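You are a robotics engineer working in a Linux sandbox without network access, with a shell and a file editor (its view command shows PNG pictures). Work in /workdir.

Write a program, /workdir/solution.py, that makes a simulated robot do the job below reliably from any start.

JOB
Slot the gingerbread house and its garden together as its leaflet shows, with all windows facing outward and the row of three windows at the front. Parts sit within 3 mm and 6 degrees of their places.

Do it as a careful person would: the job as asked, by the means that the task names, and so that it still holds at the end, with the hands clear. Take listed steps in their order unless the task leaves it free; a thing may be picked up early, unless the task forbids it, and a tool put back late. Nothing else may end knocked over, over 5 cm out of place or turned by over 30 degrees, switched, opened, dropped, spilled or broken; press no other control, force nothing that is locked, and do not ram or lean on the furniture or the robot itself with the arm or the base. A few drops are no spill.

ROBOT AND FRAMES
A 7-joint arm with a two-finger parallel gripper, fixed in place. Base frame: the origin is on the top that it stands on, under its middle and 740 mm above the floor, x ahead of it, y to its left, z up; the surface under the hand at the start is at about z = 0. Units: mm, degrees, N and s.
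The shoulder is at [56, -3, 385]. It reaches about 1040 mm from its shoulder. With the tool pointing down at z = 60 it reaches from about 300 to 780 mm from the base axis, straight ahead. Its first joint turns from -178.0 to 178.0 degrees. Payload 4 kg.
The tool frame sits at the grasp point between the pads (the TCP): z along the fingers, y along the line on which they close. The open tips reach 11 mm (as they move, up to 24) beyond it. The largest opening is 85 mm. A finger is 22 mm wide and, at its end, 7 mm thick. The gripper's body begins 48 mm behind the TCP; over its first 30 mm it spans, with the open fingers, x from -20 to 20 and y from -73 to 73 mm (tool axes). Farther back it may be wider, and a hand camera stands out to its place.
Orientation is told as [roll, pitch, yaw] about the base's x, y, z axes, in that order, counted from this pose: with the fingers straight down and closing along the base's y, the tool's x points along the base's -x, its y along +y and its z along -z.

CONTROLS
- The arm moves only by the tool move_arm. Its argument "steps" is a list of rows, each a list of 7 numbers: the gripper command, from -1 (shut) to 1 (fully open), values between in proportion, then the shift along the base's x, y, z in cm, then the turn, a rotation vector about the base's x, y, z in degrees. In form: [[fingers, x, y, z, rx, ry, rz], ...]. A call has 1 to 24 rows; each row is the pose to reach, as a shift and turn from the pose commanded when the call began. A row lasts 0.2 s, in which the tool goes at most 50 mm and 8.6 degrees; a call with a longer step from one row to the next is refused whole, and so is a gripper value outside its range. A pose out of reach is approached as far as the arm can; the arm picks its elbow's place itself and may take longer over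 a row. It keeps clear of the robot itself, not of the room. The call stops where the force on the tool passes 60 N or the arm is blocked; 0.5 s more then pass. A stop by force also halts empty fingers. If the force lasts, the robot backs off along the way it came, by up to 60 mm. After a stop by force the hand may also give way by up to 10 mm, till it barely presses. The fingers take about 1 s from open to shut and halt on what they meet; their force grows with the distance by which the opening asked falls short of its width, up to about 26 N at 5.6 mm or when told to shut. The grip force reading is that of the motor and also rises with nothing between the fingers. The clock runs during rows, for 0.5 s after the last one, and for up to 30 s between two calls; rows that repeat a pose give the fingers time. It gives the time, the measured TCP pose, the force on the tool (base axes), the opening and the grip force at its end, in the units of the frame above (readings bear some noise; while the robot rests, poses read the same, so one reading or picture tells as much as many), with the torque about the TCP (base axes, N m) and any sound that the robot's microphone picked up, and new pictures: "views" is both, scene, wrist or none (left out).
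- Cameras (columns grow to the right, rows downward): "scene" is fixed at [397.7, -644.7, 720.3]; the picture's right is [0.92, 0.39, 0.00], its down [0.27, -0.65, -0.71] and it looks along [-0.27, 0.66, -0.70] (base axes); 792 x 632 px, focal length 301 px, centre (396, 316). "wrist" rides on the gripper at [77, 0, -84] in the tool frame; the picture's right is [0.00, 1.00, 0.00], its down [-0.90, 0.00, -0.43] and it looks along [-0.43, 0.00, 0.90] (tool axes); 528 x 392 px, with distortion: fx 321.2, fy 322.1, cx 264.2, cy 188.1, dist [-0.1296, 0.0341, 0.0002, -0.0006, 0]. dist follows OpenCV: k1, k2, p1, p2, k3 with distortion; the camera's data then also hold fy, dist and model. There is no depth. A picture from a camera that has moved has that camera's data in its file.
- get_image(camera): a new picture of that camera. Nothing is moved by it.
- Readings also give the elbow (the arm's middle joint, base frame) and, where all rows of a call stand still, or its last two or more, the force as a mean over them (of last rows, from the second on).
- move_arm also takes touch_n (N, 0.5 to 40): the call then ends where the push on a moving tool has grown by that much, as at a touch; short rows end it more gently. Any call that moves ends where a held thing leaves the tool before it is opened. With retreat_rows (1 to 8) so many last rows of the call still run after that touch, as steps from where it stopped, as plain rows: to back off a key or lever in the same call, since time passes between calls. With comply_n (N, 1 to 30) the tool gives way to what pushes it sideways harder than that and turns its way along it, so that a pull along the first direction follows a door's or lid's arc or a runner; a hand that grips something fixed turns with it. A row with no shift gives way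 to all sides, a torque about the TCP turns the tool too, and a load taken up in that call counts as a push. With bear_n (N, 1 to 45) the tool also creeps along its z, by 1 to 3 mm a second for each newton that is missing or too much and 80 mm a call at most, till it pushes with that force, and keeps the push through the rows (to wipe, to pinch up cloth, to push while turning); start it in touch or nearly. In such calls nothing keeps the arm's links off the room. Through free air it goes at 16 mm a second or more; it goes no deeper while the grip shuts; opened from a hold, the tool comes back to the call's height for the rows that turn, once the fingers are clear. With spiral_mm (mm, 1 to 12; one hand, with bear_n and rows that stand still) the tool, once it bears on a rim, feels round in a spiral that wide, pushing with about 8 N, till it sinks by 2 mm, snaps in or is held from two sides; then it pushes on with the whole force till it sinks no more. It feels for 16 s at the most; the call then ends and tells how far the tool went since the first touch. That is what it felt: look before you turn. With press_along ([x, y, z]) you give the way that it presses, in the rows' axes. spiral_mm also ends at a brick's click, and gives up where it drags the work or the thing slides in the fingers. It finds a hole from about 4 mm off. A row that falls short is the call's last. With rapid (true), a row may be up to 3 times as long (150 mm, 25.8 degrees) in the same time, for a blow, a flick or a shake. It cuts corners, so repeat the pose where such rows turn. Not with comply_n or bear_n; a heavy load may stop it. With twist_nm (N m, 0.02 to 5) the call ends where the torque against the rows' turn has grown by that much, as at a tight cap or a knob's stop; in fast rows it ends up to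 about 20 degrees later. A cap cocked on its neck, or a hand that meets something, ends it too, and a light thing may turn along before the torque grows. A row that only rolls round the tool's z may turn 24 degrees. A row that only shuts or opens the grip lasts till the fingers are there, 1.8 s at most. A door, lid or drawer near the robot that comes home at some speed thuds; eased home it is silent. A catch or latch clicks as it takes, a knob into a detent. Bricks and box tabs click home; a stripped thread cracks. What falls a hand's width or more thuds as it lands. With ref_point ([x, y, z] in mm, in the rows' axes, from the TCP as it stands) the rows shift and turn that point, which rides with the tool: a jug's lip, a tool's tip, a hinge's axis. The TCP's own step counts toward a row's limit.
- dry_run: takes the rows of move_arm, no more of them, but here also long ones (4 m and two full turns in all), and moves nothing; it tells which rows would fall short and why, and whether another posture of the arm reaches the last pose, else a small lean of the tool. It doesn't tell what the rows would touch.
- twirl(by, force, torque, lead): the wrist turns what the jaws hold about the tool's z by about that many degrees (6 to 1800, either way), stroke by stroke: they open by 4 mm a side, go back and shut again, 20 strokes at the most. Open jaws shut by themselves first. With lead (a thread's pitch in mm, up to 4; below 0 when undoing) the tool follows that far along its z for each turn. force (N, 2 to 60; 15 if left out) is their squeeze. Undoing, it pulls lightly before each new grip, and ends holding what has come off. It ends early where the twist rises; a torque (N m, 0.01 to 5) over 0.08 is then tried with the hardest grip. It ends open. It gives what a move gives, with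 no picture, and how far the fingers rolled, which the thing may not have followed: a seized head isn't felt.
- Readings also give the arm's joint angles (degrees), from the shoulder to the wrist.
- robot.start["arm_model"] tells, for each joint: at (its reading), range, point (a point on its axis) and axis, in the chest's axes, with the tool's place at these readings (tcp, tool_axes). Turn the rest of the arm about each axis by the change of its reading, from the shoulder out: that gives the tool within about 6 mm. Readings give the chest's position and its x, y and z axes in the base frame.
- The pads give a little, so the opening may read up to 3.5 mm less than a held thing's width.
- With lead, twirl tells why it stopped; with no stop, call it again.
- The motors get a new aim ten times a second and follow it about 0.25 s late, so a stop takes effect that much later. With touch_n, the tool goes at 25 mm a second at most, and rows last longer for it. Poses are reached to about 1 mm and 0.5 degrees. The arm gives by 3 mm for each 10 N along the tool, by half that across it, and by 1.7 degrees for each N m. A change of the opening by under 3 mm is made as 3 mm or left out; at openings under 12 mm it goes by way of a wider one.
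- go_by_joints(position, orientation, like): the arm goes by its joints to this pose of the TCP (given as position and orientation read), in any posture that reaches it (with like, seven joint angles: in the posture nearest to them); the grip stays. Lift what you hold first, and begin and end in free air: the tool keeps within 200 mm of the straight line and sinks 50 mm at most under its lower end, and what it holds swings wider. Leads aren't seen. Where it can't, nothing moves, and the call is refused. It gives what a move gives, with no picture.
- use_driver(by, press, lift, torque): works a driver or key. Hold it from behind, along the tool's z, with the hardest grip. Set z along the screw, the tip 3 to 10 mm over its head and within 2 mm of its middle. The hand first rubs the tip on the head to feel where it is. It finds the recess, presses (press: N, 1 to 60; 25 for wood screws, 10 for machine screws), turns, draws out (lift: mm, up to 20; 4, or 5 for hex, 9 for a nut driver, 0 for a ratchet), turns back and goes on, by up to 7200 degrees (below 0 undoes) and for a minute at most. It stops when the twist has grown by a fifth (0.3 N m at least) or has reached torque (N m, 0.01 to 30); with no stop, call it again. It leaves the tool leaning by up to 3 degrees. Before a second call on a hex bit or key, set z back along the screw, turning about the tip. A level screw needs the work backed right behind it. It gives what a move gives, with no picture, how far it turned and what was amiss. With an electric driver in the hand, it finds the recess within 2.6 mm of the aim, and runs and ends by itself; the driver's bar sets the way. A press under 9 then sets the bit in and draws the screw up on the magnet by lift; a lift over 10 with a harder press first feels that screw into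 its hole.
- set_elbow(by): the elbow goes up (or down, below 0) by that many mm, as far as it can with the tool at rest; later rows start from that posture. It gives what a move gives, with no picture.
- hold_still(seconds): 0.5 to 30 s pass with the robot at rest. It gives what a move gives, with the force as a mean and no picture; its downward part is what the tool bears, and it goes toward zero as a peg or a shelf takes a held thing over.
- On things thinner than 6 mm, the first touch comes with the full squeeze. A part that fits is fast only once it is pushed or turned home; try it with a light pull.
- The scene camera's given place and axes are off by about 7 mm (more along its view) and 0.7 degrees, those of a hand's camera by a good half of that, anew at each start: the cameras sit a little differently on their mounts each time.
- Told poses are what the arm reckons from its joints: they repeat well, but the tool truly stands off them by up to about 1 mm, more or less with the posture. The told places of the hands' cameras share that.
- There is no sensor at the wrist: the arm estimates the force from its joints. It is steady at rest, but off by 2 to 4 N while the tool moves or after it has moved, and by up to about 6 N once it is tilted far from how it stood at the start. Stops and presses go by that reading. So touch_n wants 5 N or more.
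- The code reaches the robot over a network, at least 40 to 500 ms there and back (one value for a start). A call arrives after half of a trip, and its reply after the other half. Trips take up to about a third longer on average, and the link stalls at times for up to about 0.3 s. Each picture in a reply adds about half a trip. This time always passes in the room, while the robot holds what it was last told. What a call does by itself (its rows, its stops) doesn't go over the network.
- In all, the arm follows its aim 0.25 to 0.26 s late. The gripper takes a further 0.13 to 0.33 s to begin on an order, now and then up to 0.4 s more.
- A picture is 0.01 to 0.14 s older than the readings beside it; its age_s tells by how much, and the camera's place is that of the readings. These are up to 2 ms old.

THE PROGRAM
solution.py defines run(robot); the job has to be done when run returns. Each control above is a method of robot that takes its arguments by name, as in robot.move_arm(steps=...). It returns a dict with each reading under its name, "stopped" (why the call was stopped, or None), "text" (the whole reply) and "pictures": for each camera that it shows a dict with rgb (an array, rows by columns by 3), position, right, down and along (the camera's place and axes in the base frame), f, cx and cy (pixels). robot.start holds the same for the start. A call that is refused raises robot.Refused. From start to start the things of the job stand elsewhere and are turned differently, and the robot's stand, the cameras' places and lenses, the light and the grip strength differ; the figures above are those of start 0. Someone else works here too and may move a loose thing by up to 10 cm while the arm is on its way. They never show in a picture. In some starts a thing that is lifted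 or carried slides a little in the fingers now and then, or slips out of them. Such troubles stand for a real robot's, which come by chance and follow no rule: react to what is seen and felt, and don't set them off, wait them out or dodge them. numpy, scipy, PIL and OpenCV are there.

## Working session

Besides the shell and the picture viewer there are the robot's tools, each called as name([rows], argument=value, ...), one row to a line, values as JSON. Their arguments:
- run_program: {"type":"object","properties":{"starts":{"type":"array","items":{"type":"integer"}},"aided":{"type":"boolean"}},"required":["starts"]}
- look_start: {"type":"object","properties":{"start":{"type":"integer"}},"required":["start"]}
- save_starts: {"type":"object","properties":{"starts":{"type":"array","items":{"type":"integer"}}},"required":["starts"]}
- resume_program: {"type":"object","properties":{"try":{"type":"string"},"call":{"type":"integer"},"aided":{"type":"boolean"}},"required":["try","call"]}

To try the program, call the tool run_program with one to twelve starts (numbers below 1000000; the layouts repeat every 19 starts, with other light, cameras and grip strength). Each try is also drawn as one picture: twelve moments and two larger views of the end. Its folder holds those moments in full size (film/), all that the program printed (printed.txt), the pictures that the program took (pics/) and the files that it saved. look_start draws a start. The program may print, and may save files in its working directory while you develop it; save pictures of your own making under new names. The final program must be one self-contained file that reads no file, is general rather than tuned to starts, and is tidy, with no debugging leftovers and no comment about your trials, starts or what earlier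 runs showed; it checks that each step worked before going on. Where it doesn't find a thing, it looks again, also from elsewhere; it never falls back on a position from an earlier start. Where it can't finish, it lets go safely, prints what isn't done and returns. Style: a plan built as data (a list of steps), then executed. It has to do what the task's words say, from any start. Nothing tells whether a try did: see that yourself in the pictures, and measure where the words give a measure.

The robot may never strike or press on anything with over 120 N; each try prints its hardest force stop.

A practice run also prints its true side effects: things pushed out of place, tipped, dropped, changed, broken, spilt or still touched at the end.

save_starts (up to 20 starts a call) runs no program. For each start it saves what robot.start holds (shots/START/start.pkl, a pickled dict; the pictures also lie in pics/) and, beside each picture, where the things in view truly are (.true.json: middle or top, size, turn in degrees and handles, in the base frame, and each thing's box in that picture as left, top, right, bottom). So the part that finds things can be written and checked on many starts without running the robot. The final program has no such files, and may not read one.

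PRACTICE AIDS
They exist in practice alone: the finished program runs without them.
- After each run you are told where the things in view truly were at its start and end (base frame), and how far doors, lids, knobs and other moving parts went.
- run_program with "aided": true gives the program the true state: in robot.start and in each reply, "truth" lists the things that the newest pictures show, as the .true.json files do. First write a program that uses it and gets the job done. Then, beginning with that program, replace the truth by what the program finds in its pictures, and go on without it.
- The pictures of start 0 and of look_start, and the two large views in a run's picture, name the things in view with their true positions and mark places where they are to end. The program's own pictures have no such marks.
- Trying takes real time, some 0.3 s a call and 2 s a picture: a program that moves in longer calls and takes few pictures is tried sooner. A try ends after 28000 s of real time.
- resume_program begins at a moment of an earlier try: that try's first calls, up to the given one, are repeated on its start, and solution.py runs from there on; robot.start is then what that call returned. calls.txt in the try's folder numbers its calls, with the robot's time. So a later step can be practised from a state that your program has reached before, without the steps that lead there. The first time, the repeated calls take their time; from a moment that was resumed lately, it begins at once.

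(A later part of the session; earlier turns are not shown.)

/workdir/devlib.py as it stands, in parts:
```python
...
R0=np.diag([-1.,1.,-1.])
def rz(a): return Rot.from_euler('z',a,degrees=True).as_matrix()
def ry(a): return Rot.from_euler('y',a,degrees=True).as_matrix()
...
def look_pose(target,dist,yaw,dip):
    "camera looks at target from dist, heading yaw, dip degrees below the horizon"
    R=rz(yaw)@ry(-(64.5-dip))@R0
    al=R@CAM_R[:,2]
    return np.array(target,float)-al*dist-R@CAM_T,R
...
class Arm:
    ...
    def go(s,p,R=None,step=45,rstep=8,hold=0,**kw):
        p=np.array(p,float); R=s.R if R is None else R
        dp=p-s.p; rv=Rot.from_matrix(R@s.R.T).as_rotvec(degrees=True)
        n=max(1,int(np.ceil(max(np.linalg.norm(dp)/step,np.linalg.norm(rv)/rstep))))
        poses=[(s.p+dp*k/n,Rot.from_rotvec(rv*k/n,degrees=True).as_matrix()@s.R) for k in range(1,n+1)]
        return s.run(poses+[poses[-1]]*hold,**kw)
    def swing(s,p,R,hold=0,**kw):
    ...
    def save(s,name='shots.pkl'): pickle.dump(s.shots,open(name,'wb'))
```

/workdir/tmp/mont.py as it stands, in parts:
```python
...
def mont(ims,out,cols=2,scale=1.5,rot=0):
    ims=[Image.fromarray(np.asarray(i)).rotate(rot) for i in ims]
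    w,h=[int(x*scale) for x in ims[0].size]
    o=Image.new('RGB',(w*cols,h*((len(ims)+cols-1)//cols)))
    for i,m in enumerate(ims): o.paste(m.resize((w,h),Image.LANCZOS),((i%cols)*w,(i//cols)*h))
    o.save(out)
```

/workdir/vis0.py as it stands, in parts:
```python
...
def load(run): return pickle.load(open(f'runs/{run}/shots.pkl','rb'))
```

```bash
cd /workdir; cat tmp/ba.py; cat tmp/mont.py; cat tmp/ex5.py
```

```text
import sys;sys.path.insert(0,'.')
from vis0 import *
from scipy.optimize import least_squares
from scipy.ndimage import map_coordinates
S=load("005_start1");S=S[:12]+[S[i] for i in (13,26,27,31,32,17)]
cams=[Cam(s['pictures']['wrist']) for s in S]
G=np.array([[-54,39,9,51],[54,39,9,51],[-21,-25.5,39,21],[26,-19.5,23,9],[-82,-59,21,9],[-20,-97,31,9],[48,-97,31,9],[100,-51,10,10],[94,-93,23,23],[0,0,232,230]],float)
def pts(G):
    P=[];N=[];I=[]
    for i,(x,y,w,h) in enumerate(G):
        if i in(7,8):
            for a in np.arange(0,360,15):
                n=np.array([np.cos(np.radians(a)),np.sin(np.radians(a))]);P.append([x,y]+n*w/2);N.append(n);I.append(i)
        else:
            for n,t,a,b,k in (((1,0),(0,1),w,h,GN[i][3]),((-1,0),(0,1),w,h,GN[i][3]),((0,1),(1,0),h,w,GN[i][2]),((0,-1),(1,0),h,w,GN[i][2])):
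                m=2 if i<9 else 20
                for s in np.linspace(-k/2+m,k/2-m,int(k/(2 if i<9 else 8))):
                    P.append(np.array([x,y])+np.array(n)*a/2+np.array(t)*s);N.append(np.array(n)*(1 if i<9 else -1));I.append(i)
    return np.c_[P,np.zeros(len(P))],np.c_[N,np.zeros(len(P))],np.array(I)
GN=G.copy()
def unpack(x): return x[:6],x[6:10],x[10:50].reshape(10,4),x[50:].reshape(-1,6)
x=np.r_[4.5,0,0,0,-.18,-.6,452.45,-158.57,24,49.16,G.ravel(),np.zeros(6*len(S))]
def projall(x,eps=0):
    he,b,G,pv=unpack(x);P,N,I=pts(G);W=(P+eps*N)@rz(b[3]).T+b[:3];out=[]
    for c,v in zip(cams,pv): c.set(he+v);out.append(c.proj(W))
    return np.array(out)
for rng in (5,4,3,2,2):
    U=projall(x);Nn=projall(x,.1)-U
    he,b,G,pv=unpack(x);P,N,I=pts(G);T=np.cross(N,[0,0,1]);Tn=[]
    for c,u in zip(cams,U):
        t=c.proj((P+.1*T)@rz(b[3]).T+b[:3])-u;Tn.append(np.c_[t[:,1],-t[:,0]])
    Tn=np.array(Tn);Tn/=np.linalg.norm(Tn,axis=-1,keepdims=True);Tn*=np.sign((Tn*Nn).sum(-1,keepdims=True))
    ts=np.arange(-rng,rng+.01,.25);Q=[];OK=[]
    for c,u,n in zip(cams,U,Tn):
        g=c.rgb[...,0].astype(float) if 1 else 0
        q=u[:,None]+ts[None,:,None]*n[:,None]
        pr=map_coordinates(g,[q[...,1],q[...,0]],order=3,mode='nearest');from scipy.ndimage import gaussian_filter1d
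        d=gaussian_filter1d(pr,2.5,axis=1,order=1)*4;k=d[:,1:-1].argmax(1)+1;r=np.arange(len(k))
        a,bb,cc=d[r,k-1],d[r,k],d[r,k+1];off=.5*(a-cc)/(a-2*bb+cc-1e-9)
        Q.append(u+(ts[k]+.25*off)[:,None]*n);OK.append((bb>20)&(abs(off)<1)&(u[:,0]>5)&(u[:,0]<523)&(u[:,1]>5)&(u[:,1]<387)&((u[:,1]<240)|(abs(u[:,0]-264)<100)))
    Q=np.array(Q);OK=np.array(OK)
    def res(x):
        he,b,G,pv=unpack(x)
        r=((projall(x)-Q)*Tn).sum(-1)[OK]
        return np.r_[r,(pv/[.5,.5,.5,.08,.08,.08]).ravel()*.6,G[9,:2]*10,(G[0,1]-G[1,1])*30,(G[7:9,2]-G[7:9,3]),(G-GN).ravel()*(.01 if rng<5 else 30),pv.ravel()*(0 if rng<5 else 30)]
    o=least_squares(res,x,loss='soft_l1',f_scale=.5,max_nfev=12);x=o.x;print(rng,OK.sum(),np.median(abs(o.fun[:OK.sum()])))
he,b,G,pv=unpack(x);np.set_printoptions(precision=2,suppress=True);print(he,b);print(G);print(pv)
np.save('tmp/he5.npy',he)
import sys,pickle,numpy as np
from PIL import Image
def mont(ims,out,cols=2,scale=1.5,rot=0):
    ims=[Image.fromarray(np.asarray(i)).rotate(rot) for i in ims]
    w,h=[int(x*scale) for x in ims[0].size]
    o=Image.new('RGB',(w*cols,h*((len(ims)+cols-1)//cols)))
    for i,m in enumerate(ims): o.paste(m.resize((w,h),Image.LANCZOS),((i%cols)*w,(i//cols)*h))
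    o.save(out)
def run(robot):
    a=Arm(robot)
    a.go(a.p+[0,0,70],quiet=True)
    def over(p,R,z=250,g=None):
        a.go([a.p[0],a.p[1],max(a.p[2],z)],quiet=True)
        a.swing([p[0],p[1],max(p[2],z)],R,quiet=True,g=g)
    G=lambda w:w/85.2*2-1
    def grip(w,views=None,hold=0):
        r=a.go(a.p,g=G(w),quiet=True,hold=hold,views=views)
        return f"{r['width']}/{r['grasp_force']}"+('!' if r['stopped'] else '')
    for name,p,yaw,W,ds,n in (('gable',[146,-215,160.],47,8,(.4,.6,.8,1,2.2,.6),4),('wall',[216,-279,105.],47,8,(.4,.6,.8,1,2.2,.6),4),('door',[350,-377,72.],47,8,(.4,.6,.8,1,2.2,.6),4),
        ('rail50',[281,-450,44.],137,50,(.5,.8,1,2.2,.5),4),('trunk54',[189,-438,62.],137,54,(.5,.8,1,2.2,.5),4),('crown54',[264,-359,44.],137,54,(.5,.8,1,2.2,.5),4),
        ('bay',[714,140,50.],110,38,(1,4,1,6,1),3),('roof',[573,61,34.],135,32,(1,4,1,6,1),3),('pillar',[607,-41,45.],140,22,(-2,-1,0,.5,1),3)):
        print(name,len(a.shots))
        R=rz(yaw)@R0;p=np.array(p);over(p,R,200 if name in('stack','roof') else 280,G(W+12));a.go(p,quiet=True)
        grip(W+12,'wrist',1)
        for d in ds:
            o=[]
            for k in range(n):
                o.append(grip(W-d,hold=3));grip(W+10)
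            print(d,*o)
        grip(W+12,'wrist',1)
    a.save()
```

View /workdir/start0/pics/000_scene.png

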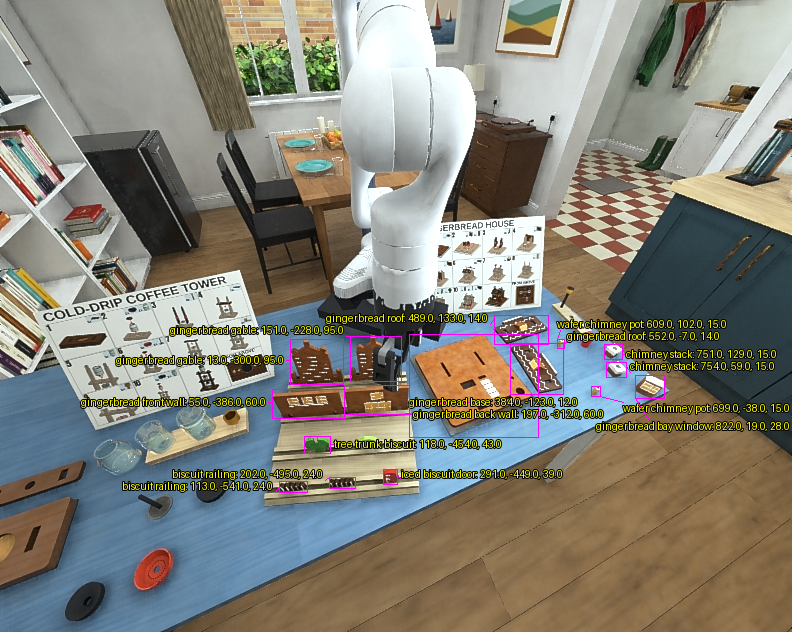

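```bash
cd /workdir; ls shots/1 shots/1/pics; python -c "
import json,pickle
t=json.load(open('shots/1/pics/000_scene.true.json'))
print(json.dumps(t)[:3000])
s=pickle.load(open('shots/1/start.pkl','rb'))
print(s.keys()); print(s['arm_model']); print({k:v for k,v in s['pictures']['wrist'].items() if k!='rgb'}); print(s['text'])
"
```

```text
shots/1:
pics
start.pkl

shots/1/pics:
000_scene.json
000_scene.png
000_scene.true.json
000_wrist.json
000_wrist.png
000_wrist.true.json
{"time_s": 0.0, "things": [{"name": "gingerbread base", "centre": [454.0, -160.0, 12.0], "size": [254.0, 254.0, 24.0], "yaw": 49.0, "tilt": 0, "foot_top_z": [0.0, 24.0], "box": [417, 298, 552, 410]}, {"name": "gingerbread gable", "centre": [39.0, -328.0, 95.0], "size": [132.0, 8.0, 179.0], "yaw": 47.0, "tilt": 0, "foot_top_z": [5.0, 184.0], "box": [282, 309, 338, 360]}, {"name": "gingerbread gable", "centre": [146.0, -215.0, 95.0], "size": [132.0, 8.0, 179.0], "yaw": 47.0, "tilt": 0, "foot_top_z": [5.0, 184.0], "box": [343, 286, 390, 338]}, {"name": "gingerbread front wall", "centre": [106.0, -395.0, 60.0], "size": [148.0, 8.0, 109.0], "yaw": 47.0, "tilt": 0, "foot_top_z": [5.0, 114.0], "box": [282, 347, 353, 394]}, {"name": "gingerbread back wall", "centre": [216.0, -279.0, 60.0], "size": [148.0, 8.0, 109.0], "yaw": 47.0, "tilt": 0, "foot_top_z": [5.0, 114.0], "box": [351, 322, 409, 367]}, {"name": "gingerbread roof", "centre": [573.0, 61.0, 14.0], "size": [160.0, 80.0, 27.0], "yaw": 45.0, "tilt": 0, "foot_top_z": [0.0, 27.0], "box": [507, 285, 565, 319]}, {"name": "chimney stack", "centre": [641.0, -13.0, 15.0], "size": [27.0, 31.0, 29.0], "yaw": 53.0, "tilt": 0, "foot_top_z": [0.0, 29.0], "box": [550, 314, 569, 331]}, {"name": "wafer chimney pot", "centre": [691.0, 23.0, 15.0], "size": [12.0, 12.0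, 30.0], "yaw": -28.0, "tilt": 0, "foot_top_z": [0.0, 30.0], "box": [574, 313, 583, 323]}, {"name": "biscuit railing", "centre": [212.0, -523.0, 24.0], "size": [50.0, 8.0, 38.0], "yaw": 47.0, "tilt": 0, "foot_top_z": [5.0, 43.0], "box": [325, 436, 350, 453]}, {"name": "gingerbread roof", "centre": [507.0, 157.0, 14.0], "size": [160.0, 80.0, 27.0], "yaw": 50.0, "tilt": 0, "foot_top_z": [0.0, 27.0], "box": [492, 259, 544, 291]}, {"name": "chimney stack", "centre": [709.0, -71.0, 15.0], "size": [27.0, 31.0, 29.0], "yaw": -143.0, "tilt": 0, "foot_top_z": [0.0, 29.0], "box": [576, 338, 595, 355]}, {"name": "wafer chimney pot", "centre": [722.0, 66.0, 15.0], "size": [12.0, 12.0, 30.0], "yaw": 48.0, "tilt": 0, "foot_top_z": [0.0, 30.0], "box": [585, 305, 594, 314]}, {"name": "biscuit railing", "centre": [281.0, -450.0, 24.0], "size": [50.0, 8.0, 38.0], "yaw": 47.0, "tilt": 0, "foot_top_z": [5.0, 43.0], "box": [369, 416, 391, 432]}, {"name": "iced biscuit door", "centre": [350.0, -377.0, 39.0], "size": [28.0, 8.0, 68.0], "yaw": 47.0, "tilt": 0, "foot_top_z": [5.0, 73.0], "box": [414, 394, 427, 410]}, {"name": "gingerbread bay window", "centre": [714.0, 140.0, 28.0], "size": [38.0, 20.0, 56.0], "yaw": -160.0, "tilt": 0, "foot_top_z": [0.0, 56.0], "box": [578, 280, 601, 297]}, {"name": "tree trunk biscuit", "centre": [189.0, -438.0, 43.0], "size": [54.0, 8.0, 76.0], "yaw": 47.0, "tilt": 0, "foot_top_z": [5.0, 81.0], "box": [332, 392, 356, 411]}]}
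dict_keys(['stopped', 'text', 'time_s', 'position', 'orientation', 'wrist_force', 'moment', 'width', 'grasp_force', 'joint angles', 'elbow', 'chest position', 'chest axes', 'pictures', 'arm_model'])
{'at': [-95.07, 28.02, 2.5, 94.63, -1.4, 57.39, -81.97], 'range': [[-175.0, 175.0], [-126.0, 126.0], [-175.0, 175.0], [2.0, 145.0], [-175.0, 175.0], [-117.0, 117.0], [-175.0, 175.0]], 'point': [[60.0, 0.0, -128.3], [54.6, 0.5, 0.0], [39.6, -97.4, 185.8], [37.1, -196.7, 371.3], [19.0, -371.3, 258.9], [6.7, -459.7, 201.8], [6.9, -459.7, 34.3]], 'axis': [[0.0, 0.0, 1.0], [0.9961, -0.0884, 0.0], [0.0415, 0.4679, -0.8828], [0.9917, -0.1266, -0.0205], [0.1176, 0.834, 0.5391], [0.9902, -0.1397, 0.0002], [-0.0002, -0.0001, 1.0]], 'slides': [False, False, False, False, False, False, False], 'tcp': [6.9, -459.7, -107.7], 'tool_axes': [[-1.0, 0.0, -0.0002], [0.0, 1.0, 0.0001], [0.0002, 0.0001, -1.0]]}
{'position': array([ -70.5, -459. ,  361.3]), 'right': array([ 1.8e-03,  1.0e+00, -3.0e-04]), 'down': array([ 0.9029, -0.0016,  0.4298]), 'along': array([ 0.4298, -0.001 , -0.9029]), 'f': 321.2, 'cx': 264.2, 'cy': 188.1, 'fy': 322.1, 'dist': array([-0.1296,  0.0341,  0.0002, -0.0006,  0.    ]), 'model': 'radial', 'age_s': 0.096}
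time_s: 0.0
position: [7.0, -459.7, 276.9]
orientation: [0.0, 0.0, 0.0]
wrist_force: [0.0, 0.0, 0.0]
moment: [0.0, 0.0, 0.0]
width: 85.2
grasp_force: 0.1
joint angles: [-95.1, 28.0, 2.5, 94.6, -1.4, 57.4, -82.0]
elbow: [37.1, -197.0, 756.0]
chest position: [0.1, -0.1, 384.8]
chest axes: [[1.0, 0.0, 0.0], [0.0, 1.0, 0.0], [0.0, 0.0, 1.0]]
```

```bash
cd /workdir; ls runs/002_start1 runs/003_start1 runs/004_start1 pics; ls runs/005_start1/pics | head -5; python -c "
from PIL import Image
for f in ['l0','l1','l2','l3']:
    print(Image.open(f'tmp/{f}.png').size)
"; cat tmp/ex1.py | head -50
```

```text
pics:

runs/002_start1:
pics

runs/003_start1:
calls.txt
film
film.png
pics
printed.txt
shots.pkl
solution.py

runs/004_start1:
calls.txt
film
film.png
pics
printed.txt
shots.pkl
solution.py
000_scene.json
000_scene.png
000_wrist.json
000_wrist.png
005_wrist.json
(1320, 980)
(1794, 1332)
(1794, 1332)
(1794, 1332)
def run(robot):
    a=Arm(robot)
    a.go(a.p+[0,0,70])
    a.swing([540,50,340],rz(146)@R0)
    A=np.array([286,42.5,0]);B=np.array([521,388,0.]);e=(B-A)/np.linalg.norm(B-A)
    up=np.array([-e[1]*.5,e[0]*.5,.866])
    p,R=look_pose((A+B)/2+up*150,330,146,35)
    r=a.swing(p,R,views='both',hold=2)
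    for v in (225,140,55):
        for u in (70,165,255,350)[::1 if v!=140 else -1]:
            p,R=look_pose(A+e*u+up*v,160,146,32 if v>100 else 42)
            a.go(p,R,views='wrist',hold=2)
    a.save()
```

View /workdir/tmp/l0.png

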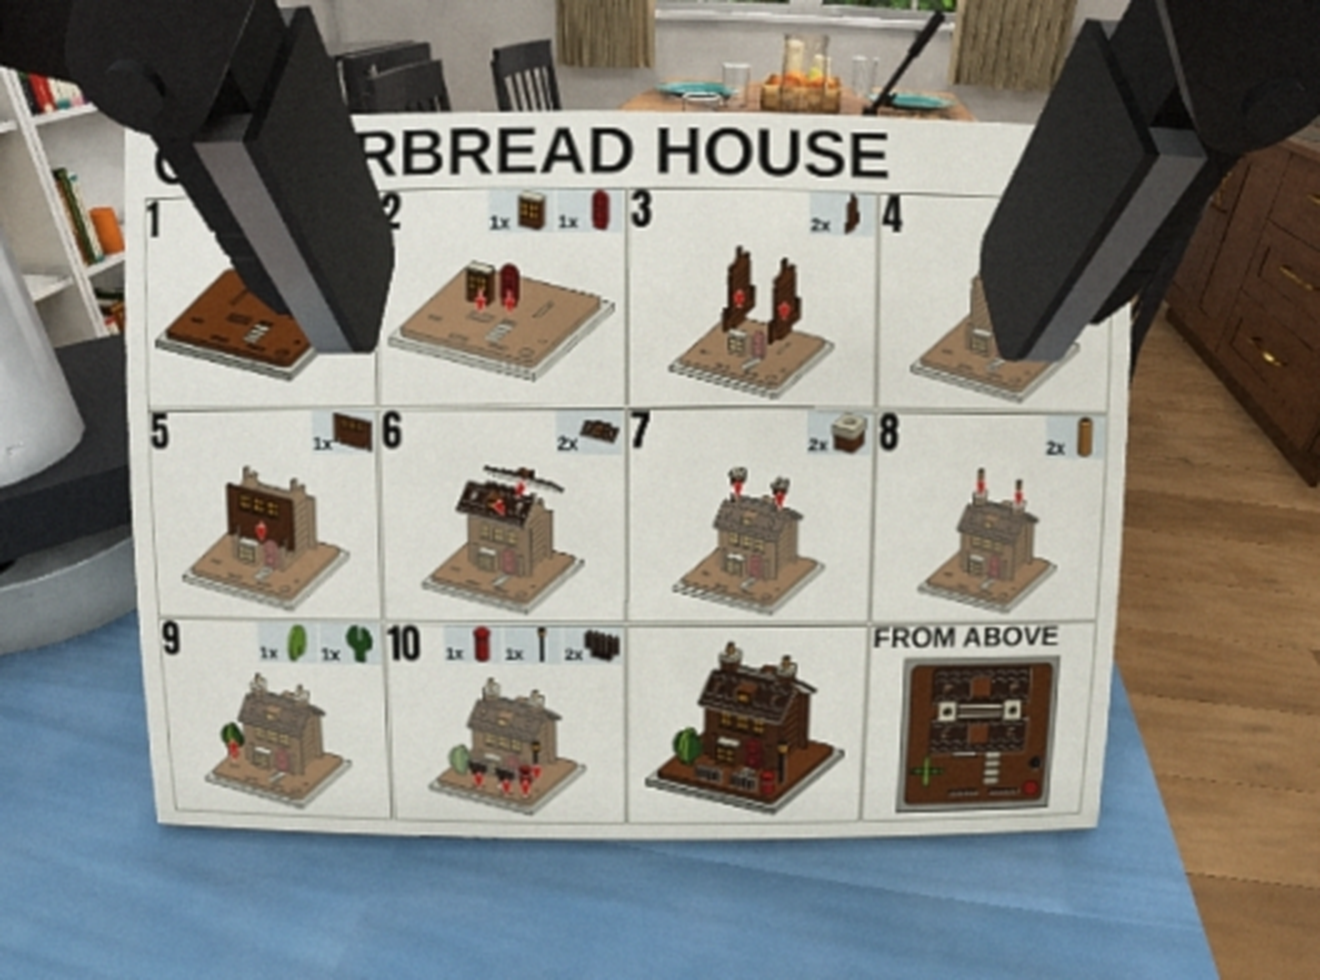

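View /workdir/tmp/l3.png

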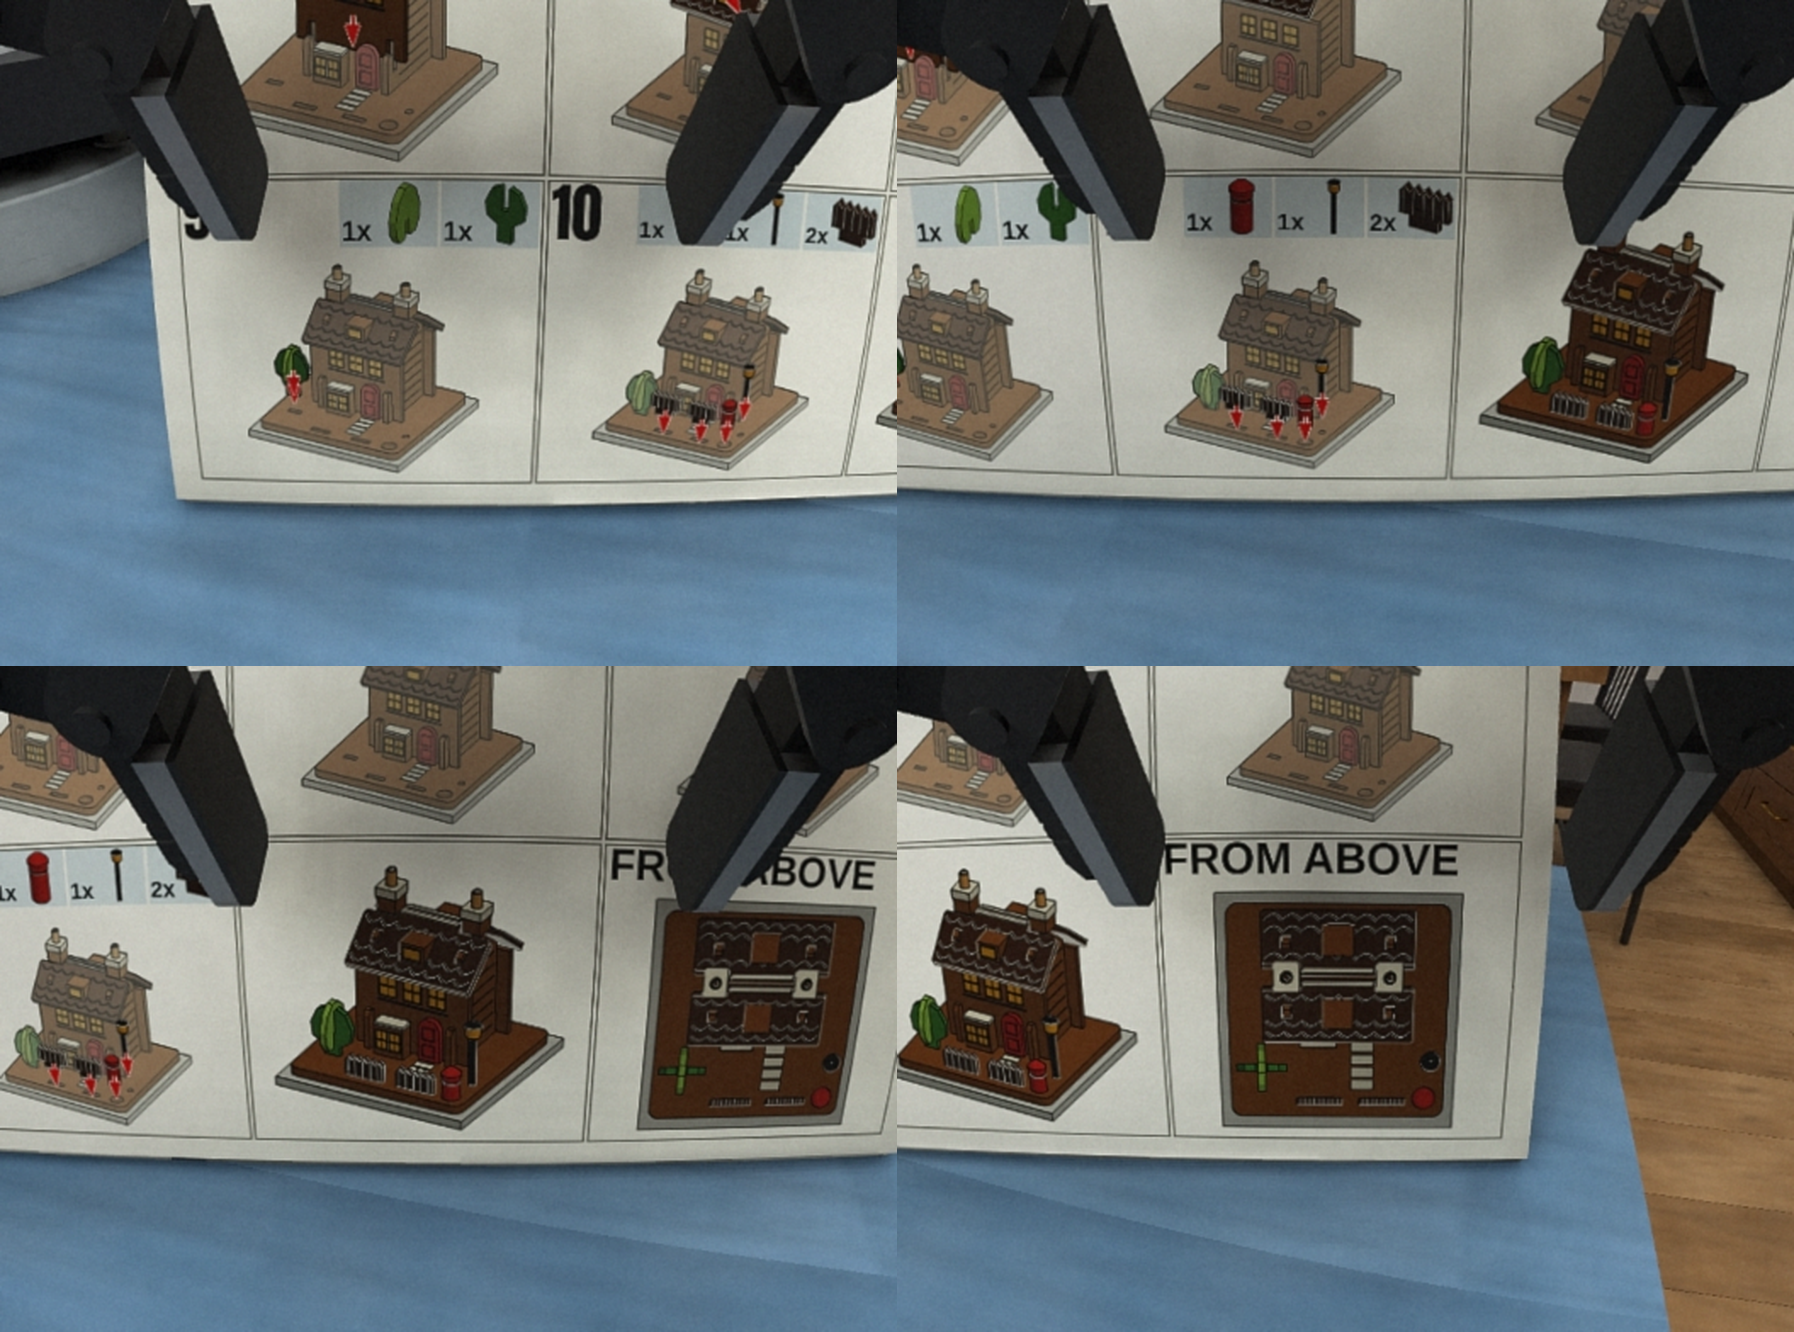

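```bash
cd /workdir; python -c "
import sys;sys.path.insert(0,'tmp')
from vis0 import *
from mont import mont
S=load('005_start1')
mont([S[i]['pictures']['wrist']['rgb'] for i in (0,5,12,16,20,24,27,29,33)],'tmp/m1.png',3,1.1,180)
"
```

```text
(no output)
```

View /workdir/tmp/m1.png

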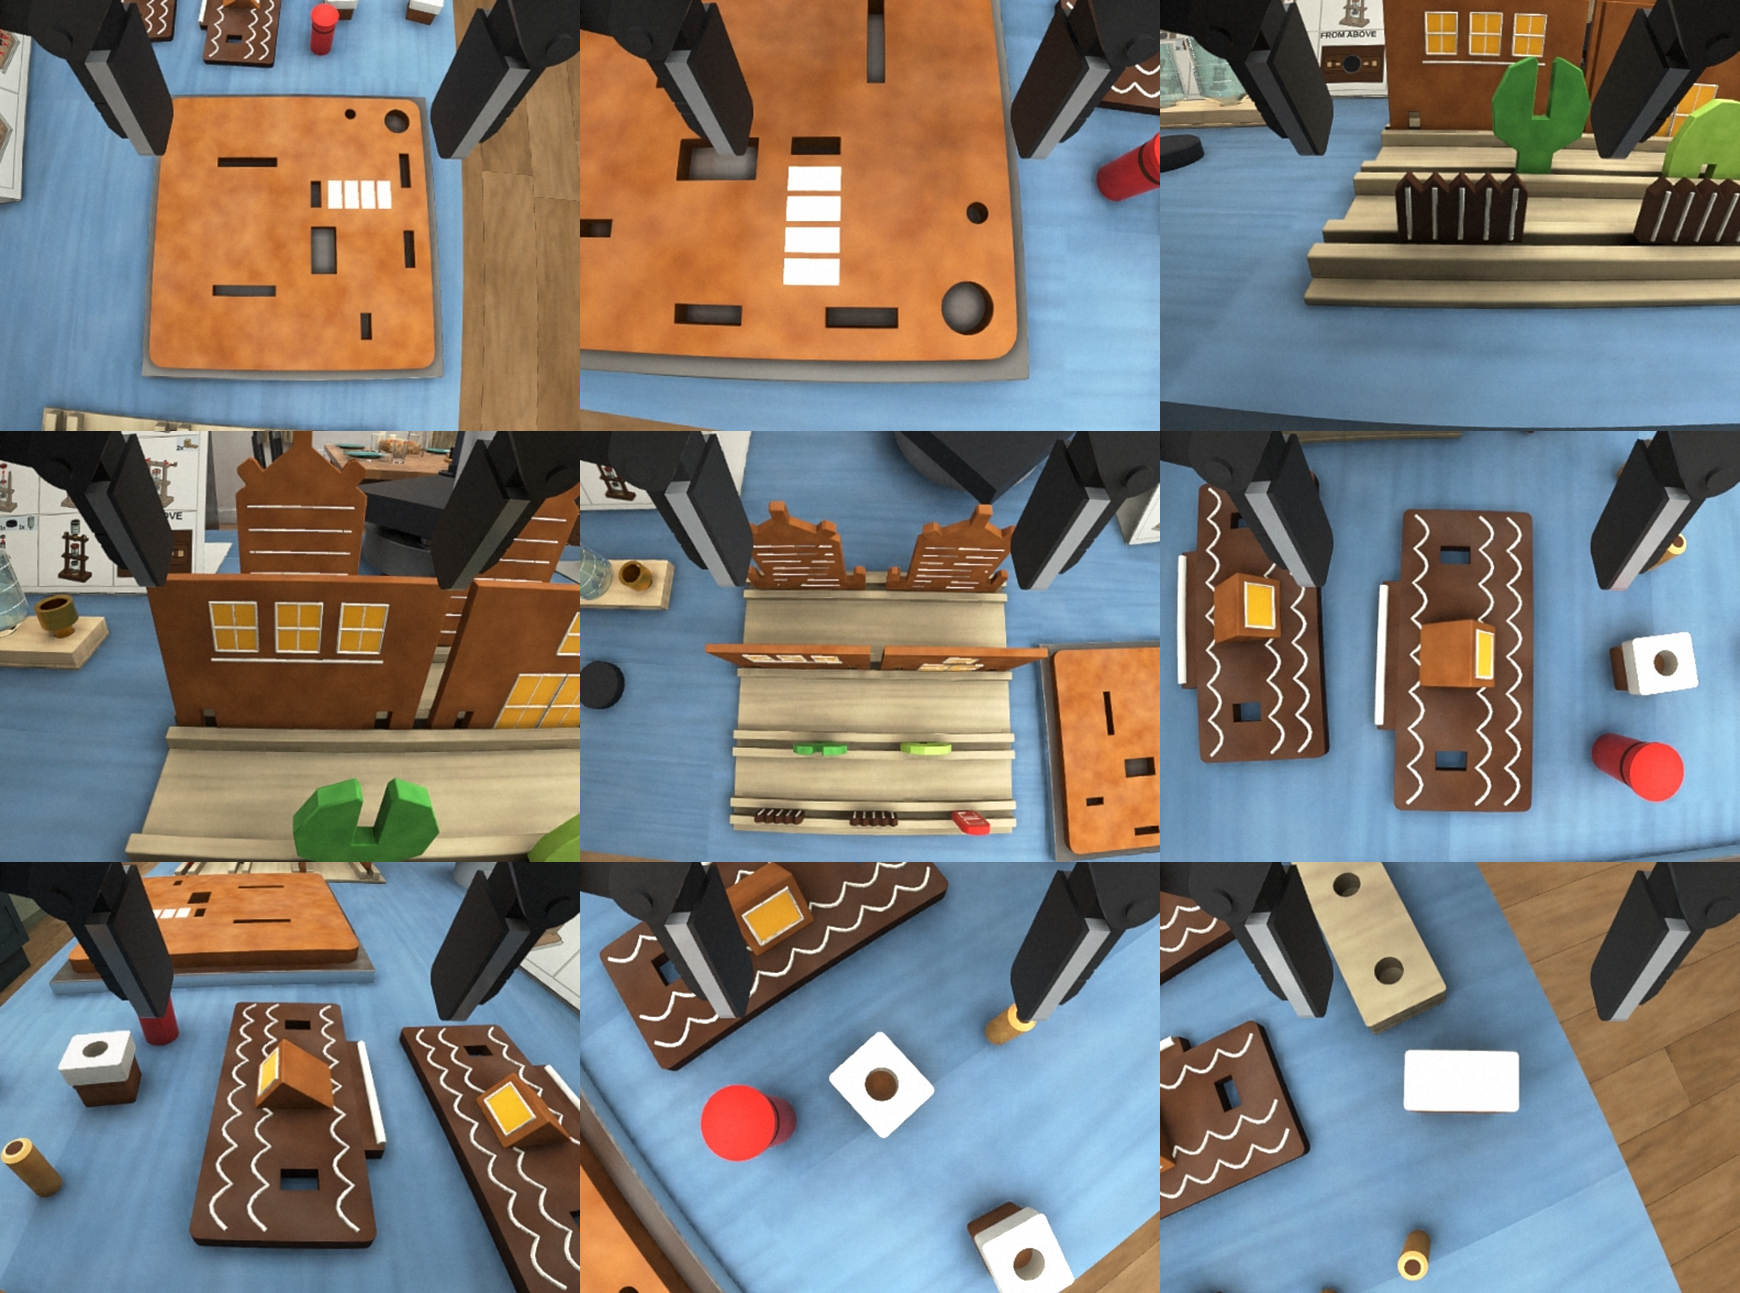

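```bash
cd /workdir
ls runs/007_start1/film runs/006_start1/film | head -40; python -c "
from PIL import Image
import glob
for f in sorted(glob.glob('runs/007_start1/film/*'))[:3]: print(f,Image.open(f).size)"
```

```text
runs/006_start1/film:
00_0s.png
01_25s.png
02_46s.png
03_69s.png
04_88s.png
05_116s.png
06_136s.png
07_174s.png
08_206s.png
09_250s.png
10_280s.png
11_322s.png

runs/007_start1/film:
00_0s.png
01_25s.png
02_52s.png
03_71s.png
04_95s.png
05_123s.png
06_158s.png
07_198s.png
08_248s.png
09_293s.png
10_364s.png
11_435s.png
runs/007_start1/film/00_0s.png (640, 400)
runs/007_start1/film/01_25s.png (640, 400)
runs/007_start1/film/02_52s.png (640, 400)
```

View /workdir/runs/011_start39/film.png

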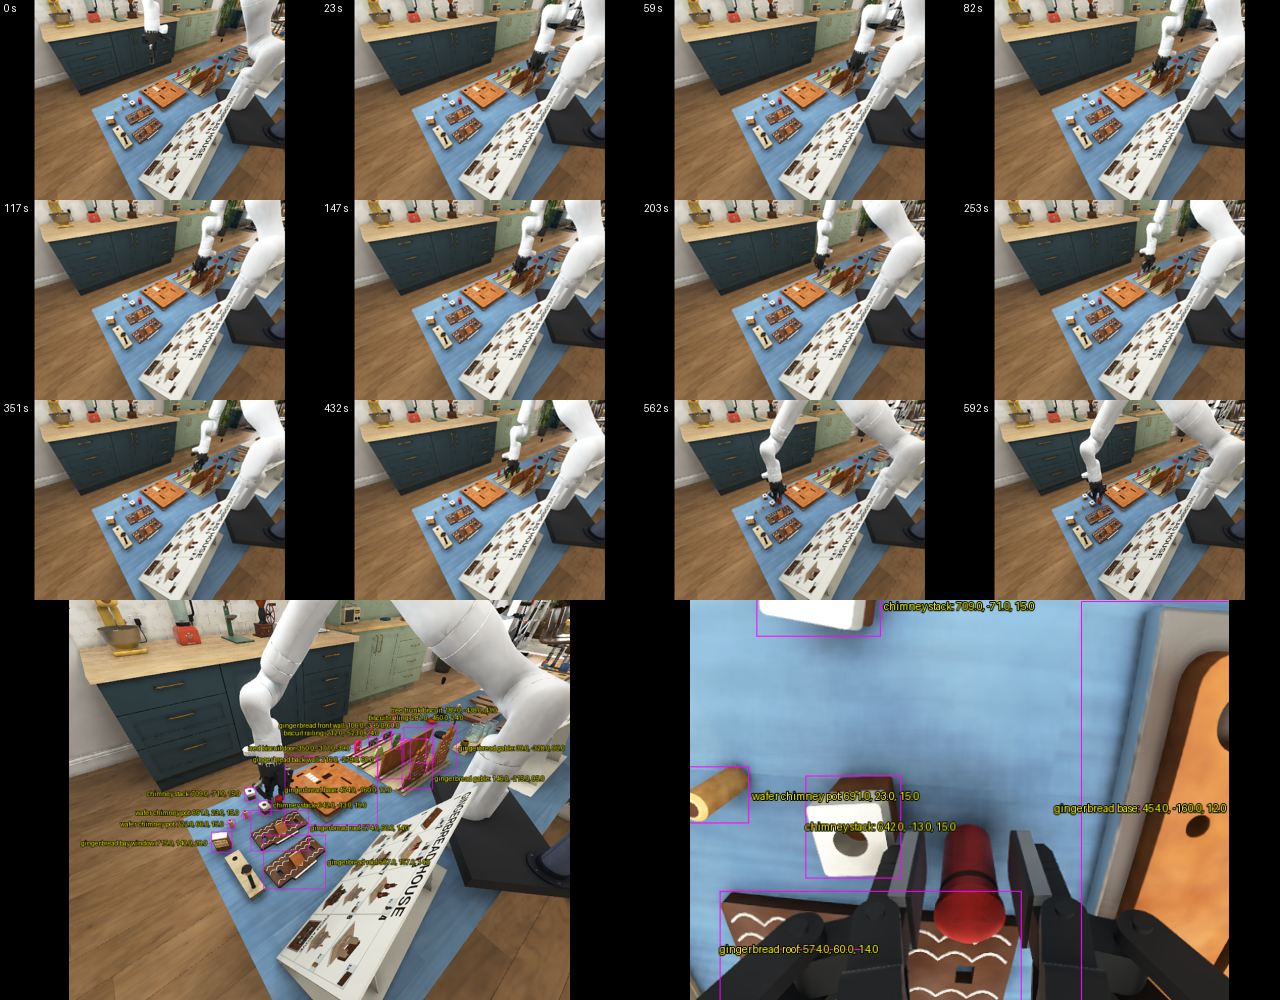

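```bash
cd /workdir; python -c "
import pickle
for i in range(19):
    s=pickle.load(open(f'shots/{i}/start.pkl','rb'));p=s['pictures']['scene'];print(i,p['position'],p['along'],p['f'],s['position'],s['pictures']['wrist']['f'])
"; cat tmp/ex4.py | head -60; grep -n "lamp" runs/007_start1/solution.py
```

```text
0 [ 397.7 -644.7  720.3] [-0.2741  0.6562 -0.703 ] 300.6 [287.0, -378.7, 342.0] 321.2
1 [ 398.3 -645.3  712.8] [-0.2097  0.5696 -0.7947] 305.4 [7.0, -459.7, 276.9] 321.2
2 [400.8 493.6 561. ] [ 0.0967 -0.7867 -0.6097] 342.1 [385.2, -317.7, 326.0] 321.2
3 [398.  645.1 719.8] [-0.2511 -0.5993 -0.7601] 298.4 [540.9, -42.3, 318.2] 321.2
4 [ 397.7 -496.2  719.2] [-0.2854  0.4671 -0.8369] 358.0 [44.7, -458.4, 307.2] 321.2
5 [398.3 645.5 719.5] [-0.2074 -0.5542 -0.8061] 370.2 [541.9, 45.9, 308.9] 321.2
6 [ 398.  -645.9  719.2] [-0.2406  0.5005 -0.8316] 301.6 [97.4, -449.1, 328.2] 321.2
7 [ 50.4 645.8 719. ] [ 0.0451 -0.511  -0.8584] 265.4 [468.0, 87.9, 351.4] 321.2
8 [ 53.6 498.7 558.8] [ 0.4393 -0.1488 -0.8859] 265.4 [310.5, 339.3, 348.4] 321.2
9 [ 219.8 -642.8  562.2] [-0.0335  0.8818 -0.4704] 303.7 [543.7, -5.5, 273.9] 321.2
10 [ 54.5 499.  719.3] [ 0.556  -0.1269 -0.8214] 303.1 [449.7, 93.8, 351.8] 321.2
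11 [399.4 493.9 560.6] [-0.0688 -0.7422 -0.6666] 303.0 [368.6, -368.9, 339.5] 321.2
12 [ 220.5 -493.4  561.3] [ 0.0608  0.811  -0.5819] 314.2 [295.2, 380.6, 322.3] 321.2
13 [ 396.7 -497.2  719.1] [-0.3933  0.3362 -0.8557] 330.1 [4.7, -489.0, 323.7] 321.2
14 [ 219.  -494.8  719.8] [-0.127   0.637  -0.7603] 355.3 [450.7, 177.0, 328.7] 321.2
15 [ 397.2 -496.5  559.2] [-0.3375  0.4183 -0.8433] 304.8 [129.9, -450.5, 254.3] 321.2
16 [ 399.5 -644.8  719.8] [-0.06    0.6382 -0.7676] 395.7 [558.0, -4.6, 319.1] 321.2
17 [ 52.9 498.3 718.6] [ 0.3461 -0.2031 -0.916 ] 369.9 [437.7, 301.4, 274.4] 321.2
18 [ 51.1 496.7 716.7] [ 0.1093 -0.3357 -0.9356] 269.8 [366.9, 385.4, 343.0] 321.2
def run(robot):
    a=Arm(robot)
    B=np.array([452.45,-158.5,23.5]); RB=rz(49.17)
    def over(p,R,z=250,g=None):
        a.go([a.p[0],a.p[1],max(a.p[2],z)],quiet=True)
        a.swing([p[0],p[1],max(p[2],z)],R,quiet=True,g=g)
    def look(t,d,yaw,dip,z=None):
        p,R=look_pose(t,d,yaw,dip)
        if z: over(p,R,z,1)
        a.swing(p,R,views='wrist',hold=2,quiet=True)
    def grip(g):
        r=a.go(a.p,g=g,quiet=True,hold=0); r=a.go(a.p,hold=2,quiet=True); print('grip',g,r['width'],r['grasp_force'],r['wrist_force'],r['time_s'])
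    G=np.array([499,-44,31.]);W=np.array([395,-162,32.])
    look(G,230,49,88,280);look(G-RB@[60,0,0],150,49,88);look(G+RB@[50,0,0],150,49,88)
    look(W+RB@[25,0,0],160,49,88)
    # 4: bay
    R=rz(200-90)@R0;p=np.array([714,140,45.]);over(p,R,200,1);a.go(p,views='wrist',hold=2);grip(-1)
    q=B+RB@[-60,-92,45];R2=rz(49+180)@R0;over(q,R2,200);a.go(q+[0,0,6],views='wrist',hold=2);a.go(q-[0,0,4],step=2,touch_n=6);grip(1)
    a.go(a.p+[0,0,80]);look(B+RB@[-60,-92,28],130,229,25);look(B+RB@[-60,-92,28],130,139,25,150)
    # 8: stack
    R=rz(143)@ry(-40)@R0;p=np.array([641,-13,24.]);over(p,R,200,0.2);a.go(p-R[:,2]*50);a.go(p,views='wrist',hold=2);grip(-1);a.go(p+[0,0,60])
    q=B+RB@[40,-60,26];R2=rz(49)@ry(50)@R0;over(q,R2,200);a.go(q+[0,0,10],views='wrist',hold=2);a.go(q-[0,0,14],step=2,touch_n=6);grip(.2)
    a.go(a.p-a.R[:,2]*50);look(B+RB@[40,-60,14],125,229,25,150);look(B+RB@[40,-60,14],125,49,25,150);look(B+RB@[40,-60,14],130,139,85,150)
    # 13: lamp
    look([607,255,60],170,100,30,200);look([607,255,60],170,100,85,200)
    look([613,-34,25],125,140,25,200);look([691,23,15],125,100,28,200)
    a.save()
86:    # 13: lamp
```

```bash
cd /workdir; cat > tmp/ex6.py <<'E'
def run(robot):
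    a=Arm(robot)
    sc=robot.start['pictures']['scene'];C=np.array(sc['position']);al=np.array(sc['along']);ri=np.array(sc['right']);dn=np.array(sc['down'])
    a.go(a.p+[0,0,70],quiet=True)
    G=lambda w:w/85.2*2-1
    def over(p,R,z=300,g=None):
        a.go([a.p[0],a.p[1],max(a.p[2],z)],quiet=True)
        a.swing([p[0],p[1],max(p[2],z)],R,quiet=True,g=g)
    # fine positioning
    over([450,-160,150],rz(139)@R0,300);a.go([450,-160,150],hold=2)
    p0=a.p.copy()
    for ax in range(3):
        o=[]
        for d in (0,.2,.4,.6,.8,1,.8,.6,.4,.2,0,-1,0,3,0,-3,0):
            r=a.go(p0+np.eye(3)[ax]*d,quiet=True);o.append((d,round(r['position'][ax]-p0[ax],1)))
        print(ax,o)
    # gripper outline
    z=-dn;x=ri;R=np.array([x,np.cross(z,x),z]).T
    z=np.array([al[0],al[1],0]);z=-z/np.linalg.norm(z)
    over([330,-470,450],rz(120)@R0,450)
    for yaw in (120,210,30):
        Rr=rz(-62)@ry(-55)@rz(yaw+62)@R0
        a.swing(C+al*260+[0,-60,-40],Rr,hold=2)
        for w in (85,30,8): a.go(a.p,g=G(w),views='both',hold=3,quiet=True)
    for name,p,yaw,W,d,dist in (('stack',[641,-13,33.],143,27,.9,110),('bay',[714,140,58.],110,38,1,150),('roof',[573,61,31.],135,32,1,190),('pillar',[607,-41,56.],140,24,1,150)):
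        print(name,len(a.shots))
        R=rz(yaw)@R0;p=np.array(p)
        a.swing([450,-400,450],rz(139)@R0,quiet=True)
        over(p,R,300,G(W+12));a.go(p,quiet=True)
        r=a.go(a.p,g=G(W-d),quiet=True,hold=3,views='wrist');print(r['width'],r['grasp_force'])
        r=a.go(p+[0,0,30],step=10,quiet=True,views='wrist');print(r['width'],r['grasp_force'])
        a.go([p[0],p[1],350],quiet=True)
        r=a.swing([400,-400,480],rz(139)@R0,quiet=True,views='wrist');print(r['width'],r['grasp_force'])
        for tilt in (105,130):
            r=a.swing(C+al*dist,rz(-66)@ry(-tilt)@rz(180)@R0,views='both',hold=2);print(r['width'],r['grasp_force'])
        a.swing([400,-400,480],rz(139)@R0,quiet=True)
        over(p,R,350);a.go(p+[0,0,8],quiet=True);r=a.go(p,step=3,quiet=True,views='wrist');print(r['width'],r['grasp_force'])
        a.go(a.p,g=G(W+12),quiet=True);a.go([p[0],p[1],350],quiet=True)
    print('lamp',len(a.shots))
    for yaw,dip,d in ((100,25,150),(190,25,150),(140,60,170),(140,88,170),(60,45,170)):
        p,R=look_pose([607,255,60],d,yaw,dip);over(p,R,220,1);a.go(p,R,views='wrist',hold=2,quiet=True)
    a.save()
E
cat devlib.py tmp/ex6.py > solution.py
```

```text
(no output)
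```

run_program(starts=[1])

```text
start 1: the program ran to its end; ended at 274 s after 152 calls; force stops 0; side effects: none; picture: runs/012_start1/film.png
truly, at the start (base frame, mm): gingerbread base middle [454.0, -160.0, 12.0], turned 49.0 degrees; gingerbread gable middle [39.0, -328.0, 95.0], turned 47.0 degrees; gingerbread gable middle [146.0, -215.0, 95.0], turned 47.0 degrees; gingerbread front wall middle [106.0, -395.0, 60.0], turned 47.0 degrees; gingerbread back wall middle [216.0, -279.0, 60.0], turned 47.0 degrees; gingerbread roof middle [573.0, 61.0, 14.0], turned 45.0 degrees; chimney stack middle [641.0, -13.0, 15.0], turned 53.0 degrees; wafer chimney pot middle [691.0, 23.0, 15.0], turned -28.0 degrees; biscuit railing middle [212.0, -523.0, 24.0], turned 47.0 degrees; gingerbread roof middle [507.0, 157.0, 14.0], turned 50.0 degrees; chimney stack middle [709.0, -71.0, 15.0], turned -143.0 degrees; wafer chimney pot middle [722.0, 66.0, 15.0], turned 48.0 degrees; biscuit railing middle [281.0, -450.0, 24.0], turned 47.0 degrees; iced biscuit door middle [350.0, -377.0, 39.0], turned 47.0 degrees; gingerbread bay window middle [714.0, 140.0, 28.0], turned -160.0 degrees; tree trunk biscuit middle [189.0, -438.0, 43.0], turned 47.0 degrees
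truly, at the end (base frame, mm): gingerbread base middle [454.0, -160.0, 12.0], turned 49.0 degrees; gingerbread gable middle [39.0, -328.0, 95.0], turned 47.0 degrees; gingerbread gable middle [146.0, -215.0, 95.0], turned 47.0 degrees; gingerbread front wall middle [106.0, -395.0, 60.0], turned 47.0 degrees; gingerbread back wall middle [216.0, -279.0, 60.0], turned 47.0 degrees; gingerbread roof middle [574.0, 61.0, 14.0], turned 45.0 degrees; chimney stack middle [642.0, -15.0, 15.0], turned 53.0 degrees; wafer chimney pot middle [691.0, 23.0, 15.0], turned -28.0 degrees; biscuit railing middle [212.0, -523.0, 24.0], turned 47.0 degrees; gingerbread roof middle [507.0, 157.0, 14.0], turned 50.0 degrees; chimney stack middle [709.0, -71.0, 15.0], turned -143.0 degrees; wafer chimney pot middle [722.0, 66.0, 15.0], turned 48.0 degrees; biscuit railing middle [281.0, -450.0, 24.0], turned 47.0 degrees; iced biscuit door middle [350.0, -377.0, 39.0], turned 47.0 degrees; gingerbread bay window middle [714.0, 139.0, 28.0], turned -160.0 degrees; tree trunk biscuit middle [189.0, -438.0, 43.0], turned 47.0 degrees
, 34.3] [-1.5, 0.3, -3.4] 8.8
STOP None ['out of reach, approached as far as the arm can: row 14 (row 14: joint 6 at its end (1 is at the shoulder); short by 2.0 mm and 6.0 degrees)']
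at [ 342.9 -556.   464.9] [  1.    0.5 121.6] -> [342.9, -556.0, 464.9] [1.0, 0.5, 121.6] [-62.8, 54.1, -1.5, 8.9, 2.4, 116.4, 4.6] [1.1, 2.5, -0.6] 8.8
stack 9
26.8 0.6
26.8 0.9
26.8 0.6
at [ 375.2 -582.6  625.4] [-180.   75.  -66.] -> [375.4, -582.5, 625.8] [179.6, 75.1, -66.8] [-56.6, 21.1, 1.7, 116.2, -9.1, -62.6, 5.9] [-3.3, 0.3, -5.3] 26.8
26.8 0.5
at [ 375.2 -582.6  625.4] [-180.   50.  -66.] -> [375.4, -583.1, 626.0] [179.6, 50.3, -66.3] [-53.3, 40.8, 8.9, 110.7, -8.2, -100.5, -1.9] [-2.8, -0.2, -4.1] 26.8
26.8 0.4
26.4 0.9
bay 15
38.0 0.7
38.0 1.2
38.0 1.0
at [ 366.8 -559.9  593.6] [-180.   75.  -66.] -> [367.5, -559.6, 593.7] [179.1, 75.2, -67.2] [-45.0, 22.9, 15.5, 123.0, -8.8, -69.6, -0.7] [-2.7, -0.6, -5.2] 38.0
38.0 1.5
at [ 366.8 -559.9  593.6] [180.  50. -66.] -> [366.7, -560.4, 593.7] [179.7, 50.1, -66.4] [-44.3, 44.9, 20.6, 116.1, -14.9, -106.7, -11.1] [-2.4, 0.6, -5.5] 38.0
38.0 1.3
38.0 0.4
roof 21
31.6 2.1
31.6 1.8
31.6 1.9
at [ 358.5 -537.1  561.8] [-180.   75.  -66.] -> [358.8, -537.6, 562.2] [179.6, 75.1, -66.6] [-48.7, 25.3, 9.7, 128.9, -9.7, -78.5, 0.3] [-2.3, -0.1, -6.8] 31.6
31.6 2.4
at [ 358.5 -537.1  561.8] [180.  50. -66.] -> [358.6, -537.1, 562.3] [179.9, 50.2, -66.2] [-47.9, 47.7, 13.9, 120.4, -14.6, -115.3, -8.7] [-3.2, 1.1, -4.8] 31.6
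31.6 2.0
31.6 2.5
pillar 27
24.1 1.3
24.1 1.4
24.1 1.5
at [ 366.8 -559.9  593.6] [-180.   75.  -66.] -> [366.9, -560.2, 594.1] [179.0, 75.2, -67.1] [84.1, -29.9, 132.3, 123.8, -7.1, -74.1, 26.8] [-2.6, -0.3, -4.1] 24.1
24.1 1.8
at [ 366.8 -559.9  593.6] [180.  50. -66.] -> [366.8, -559.9, 594.5] [179.8, 50.4, -66.2] [92.6, -50.5, 142.3, 116.8, 14.9, -107.7, 29.8] [-4.2, 0.2, -4.8] 24.1
24.1 1.6
24.1 1.5
lamp 33
STOP None ['out of reach, approached as far as the arm can: row 6 (row 6: joint 1 at its end (1 is at the shoulder); short by 3.0 mm and 9.0 degrees)']
STOP None ['out of reach, approached as far as the arm can: row 1 (row 1: joint 1 at its end (1 is at the shoulder); short by 14.0 mm and 7.0 degrees)']
STOP None ['out of reach, approached as far as the arm can: row 2 (row 2: joint 1 at its end (1 is at the shoulder); short by 11.0 mm and 8.0 degrees)']
STOP None ['out of reach, approached as far as the arm can: row 1 (row 1: joint 1 at its end (1 is at the shoulder); short by 30.0 mm and 6.0 degrees)']
```

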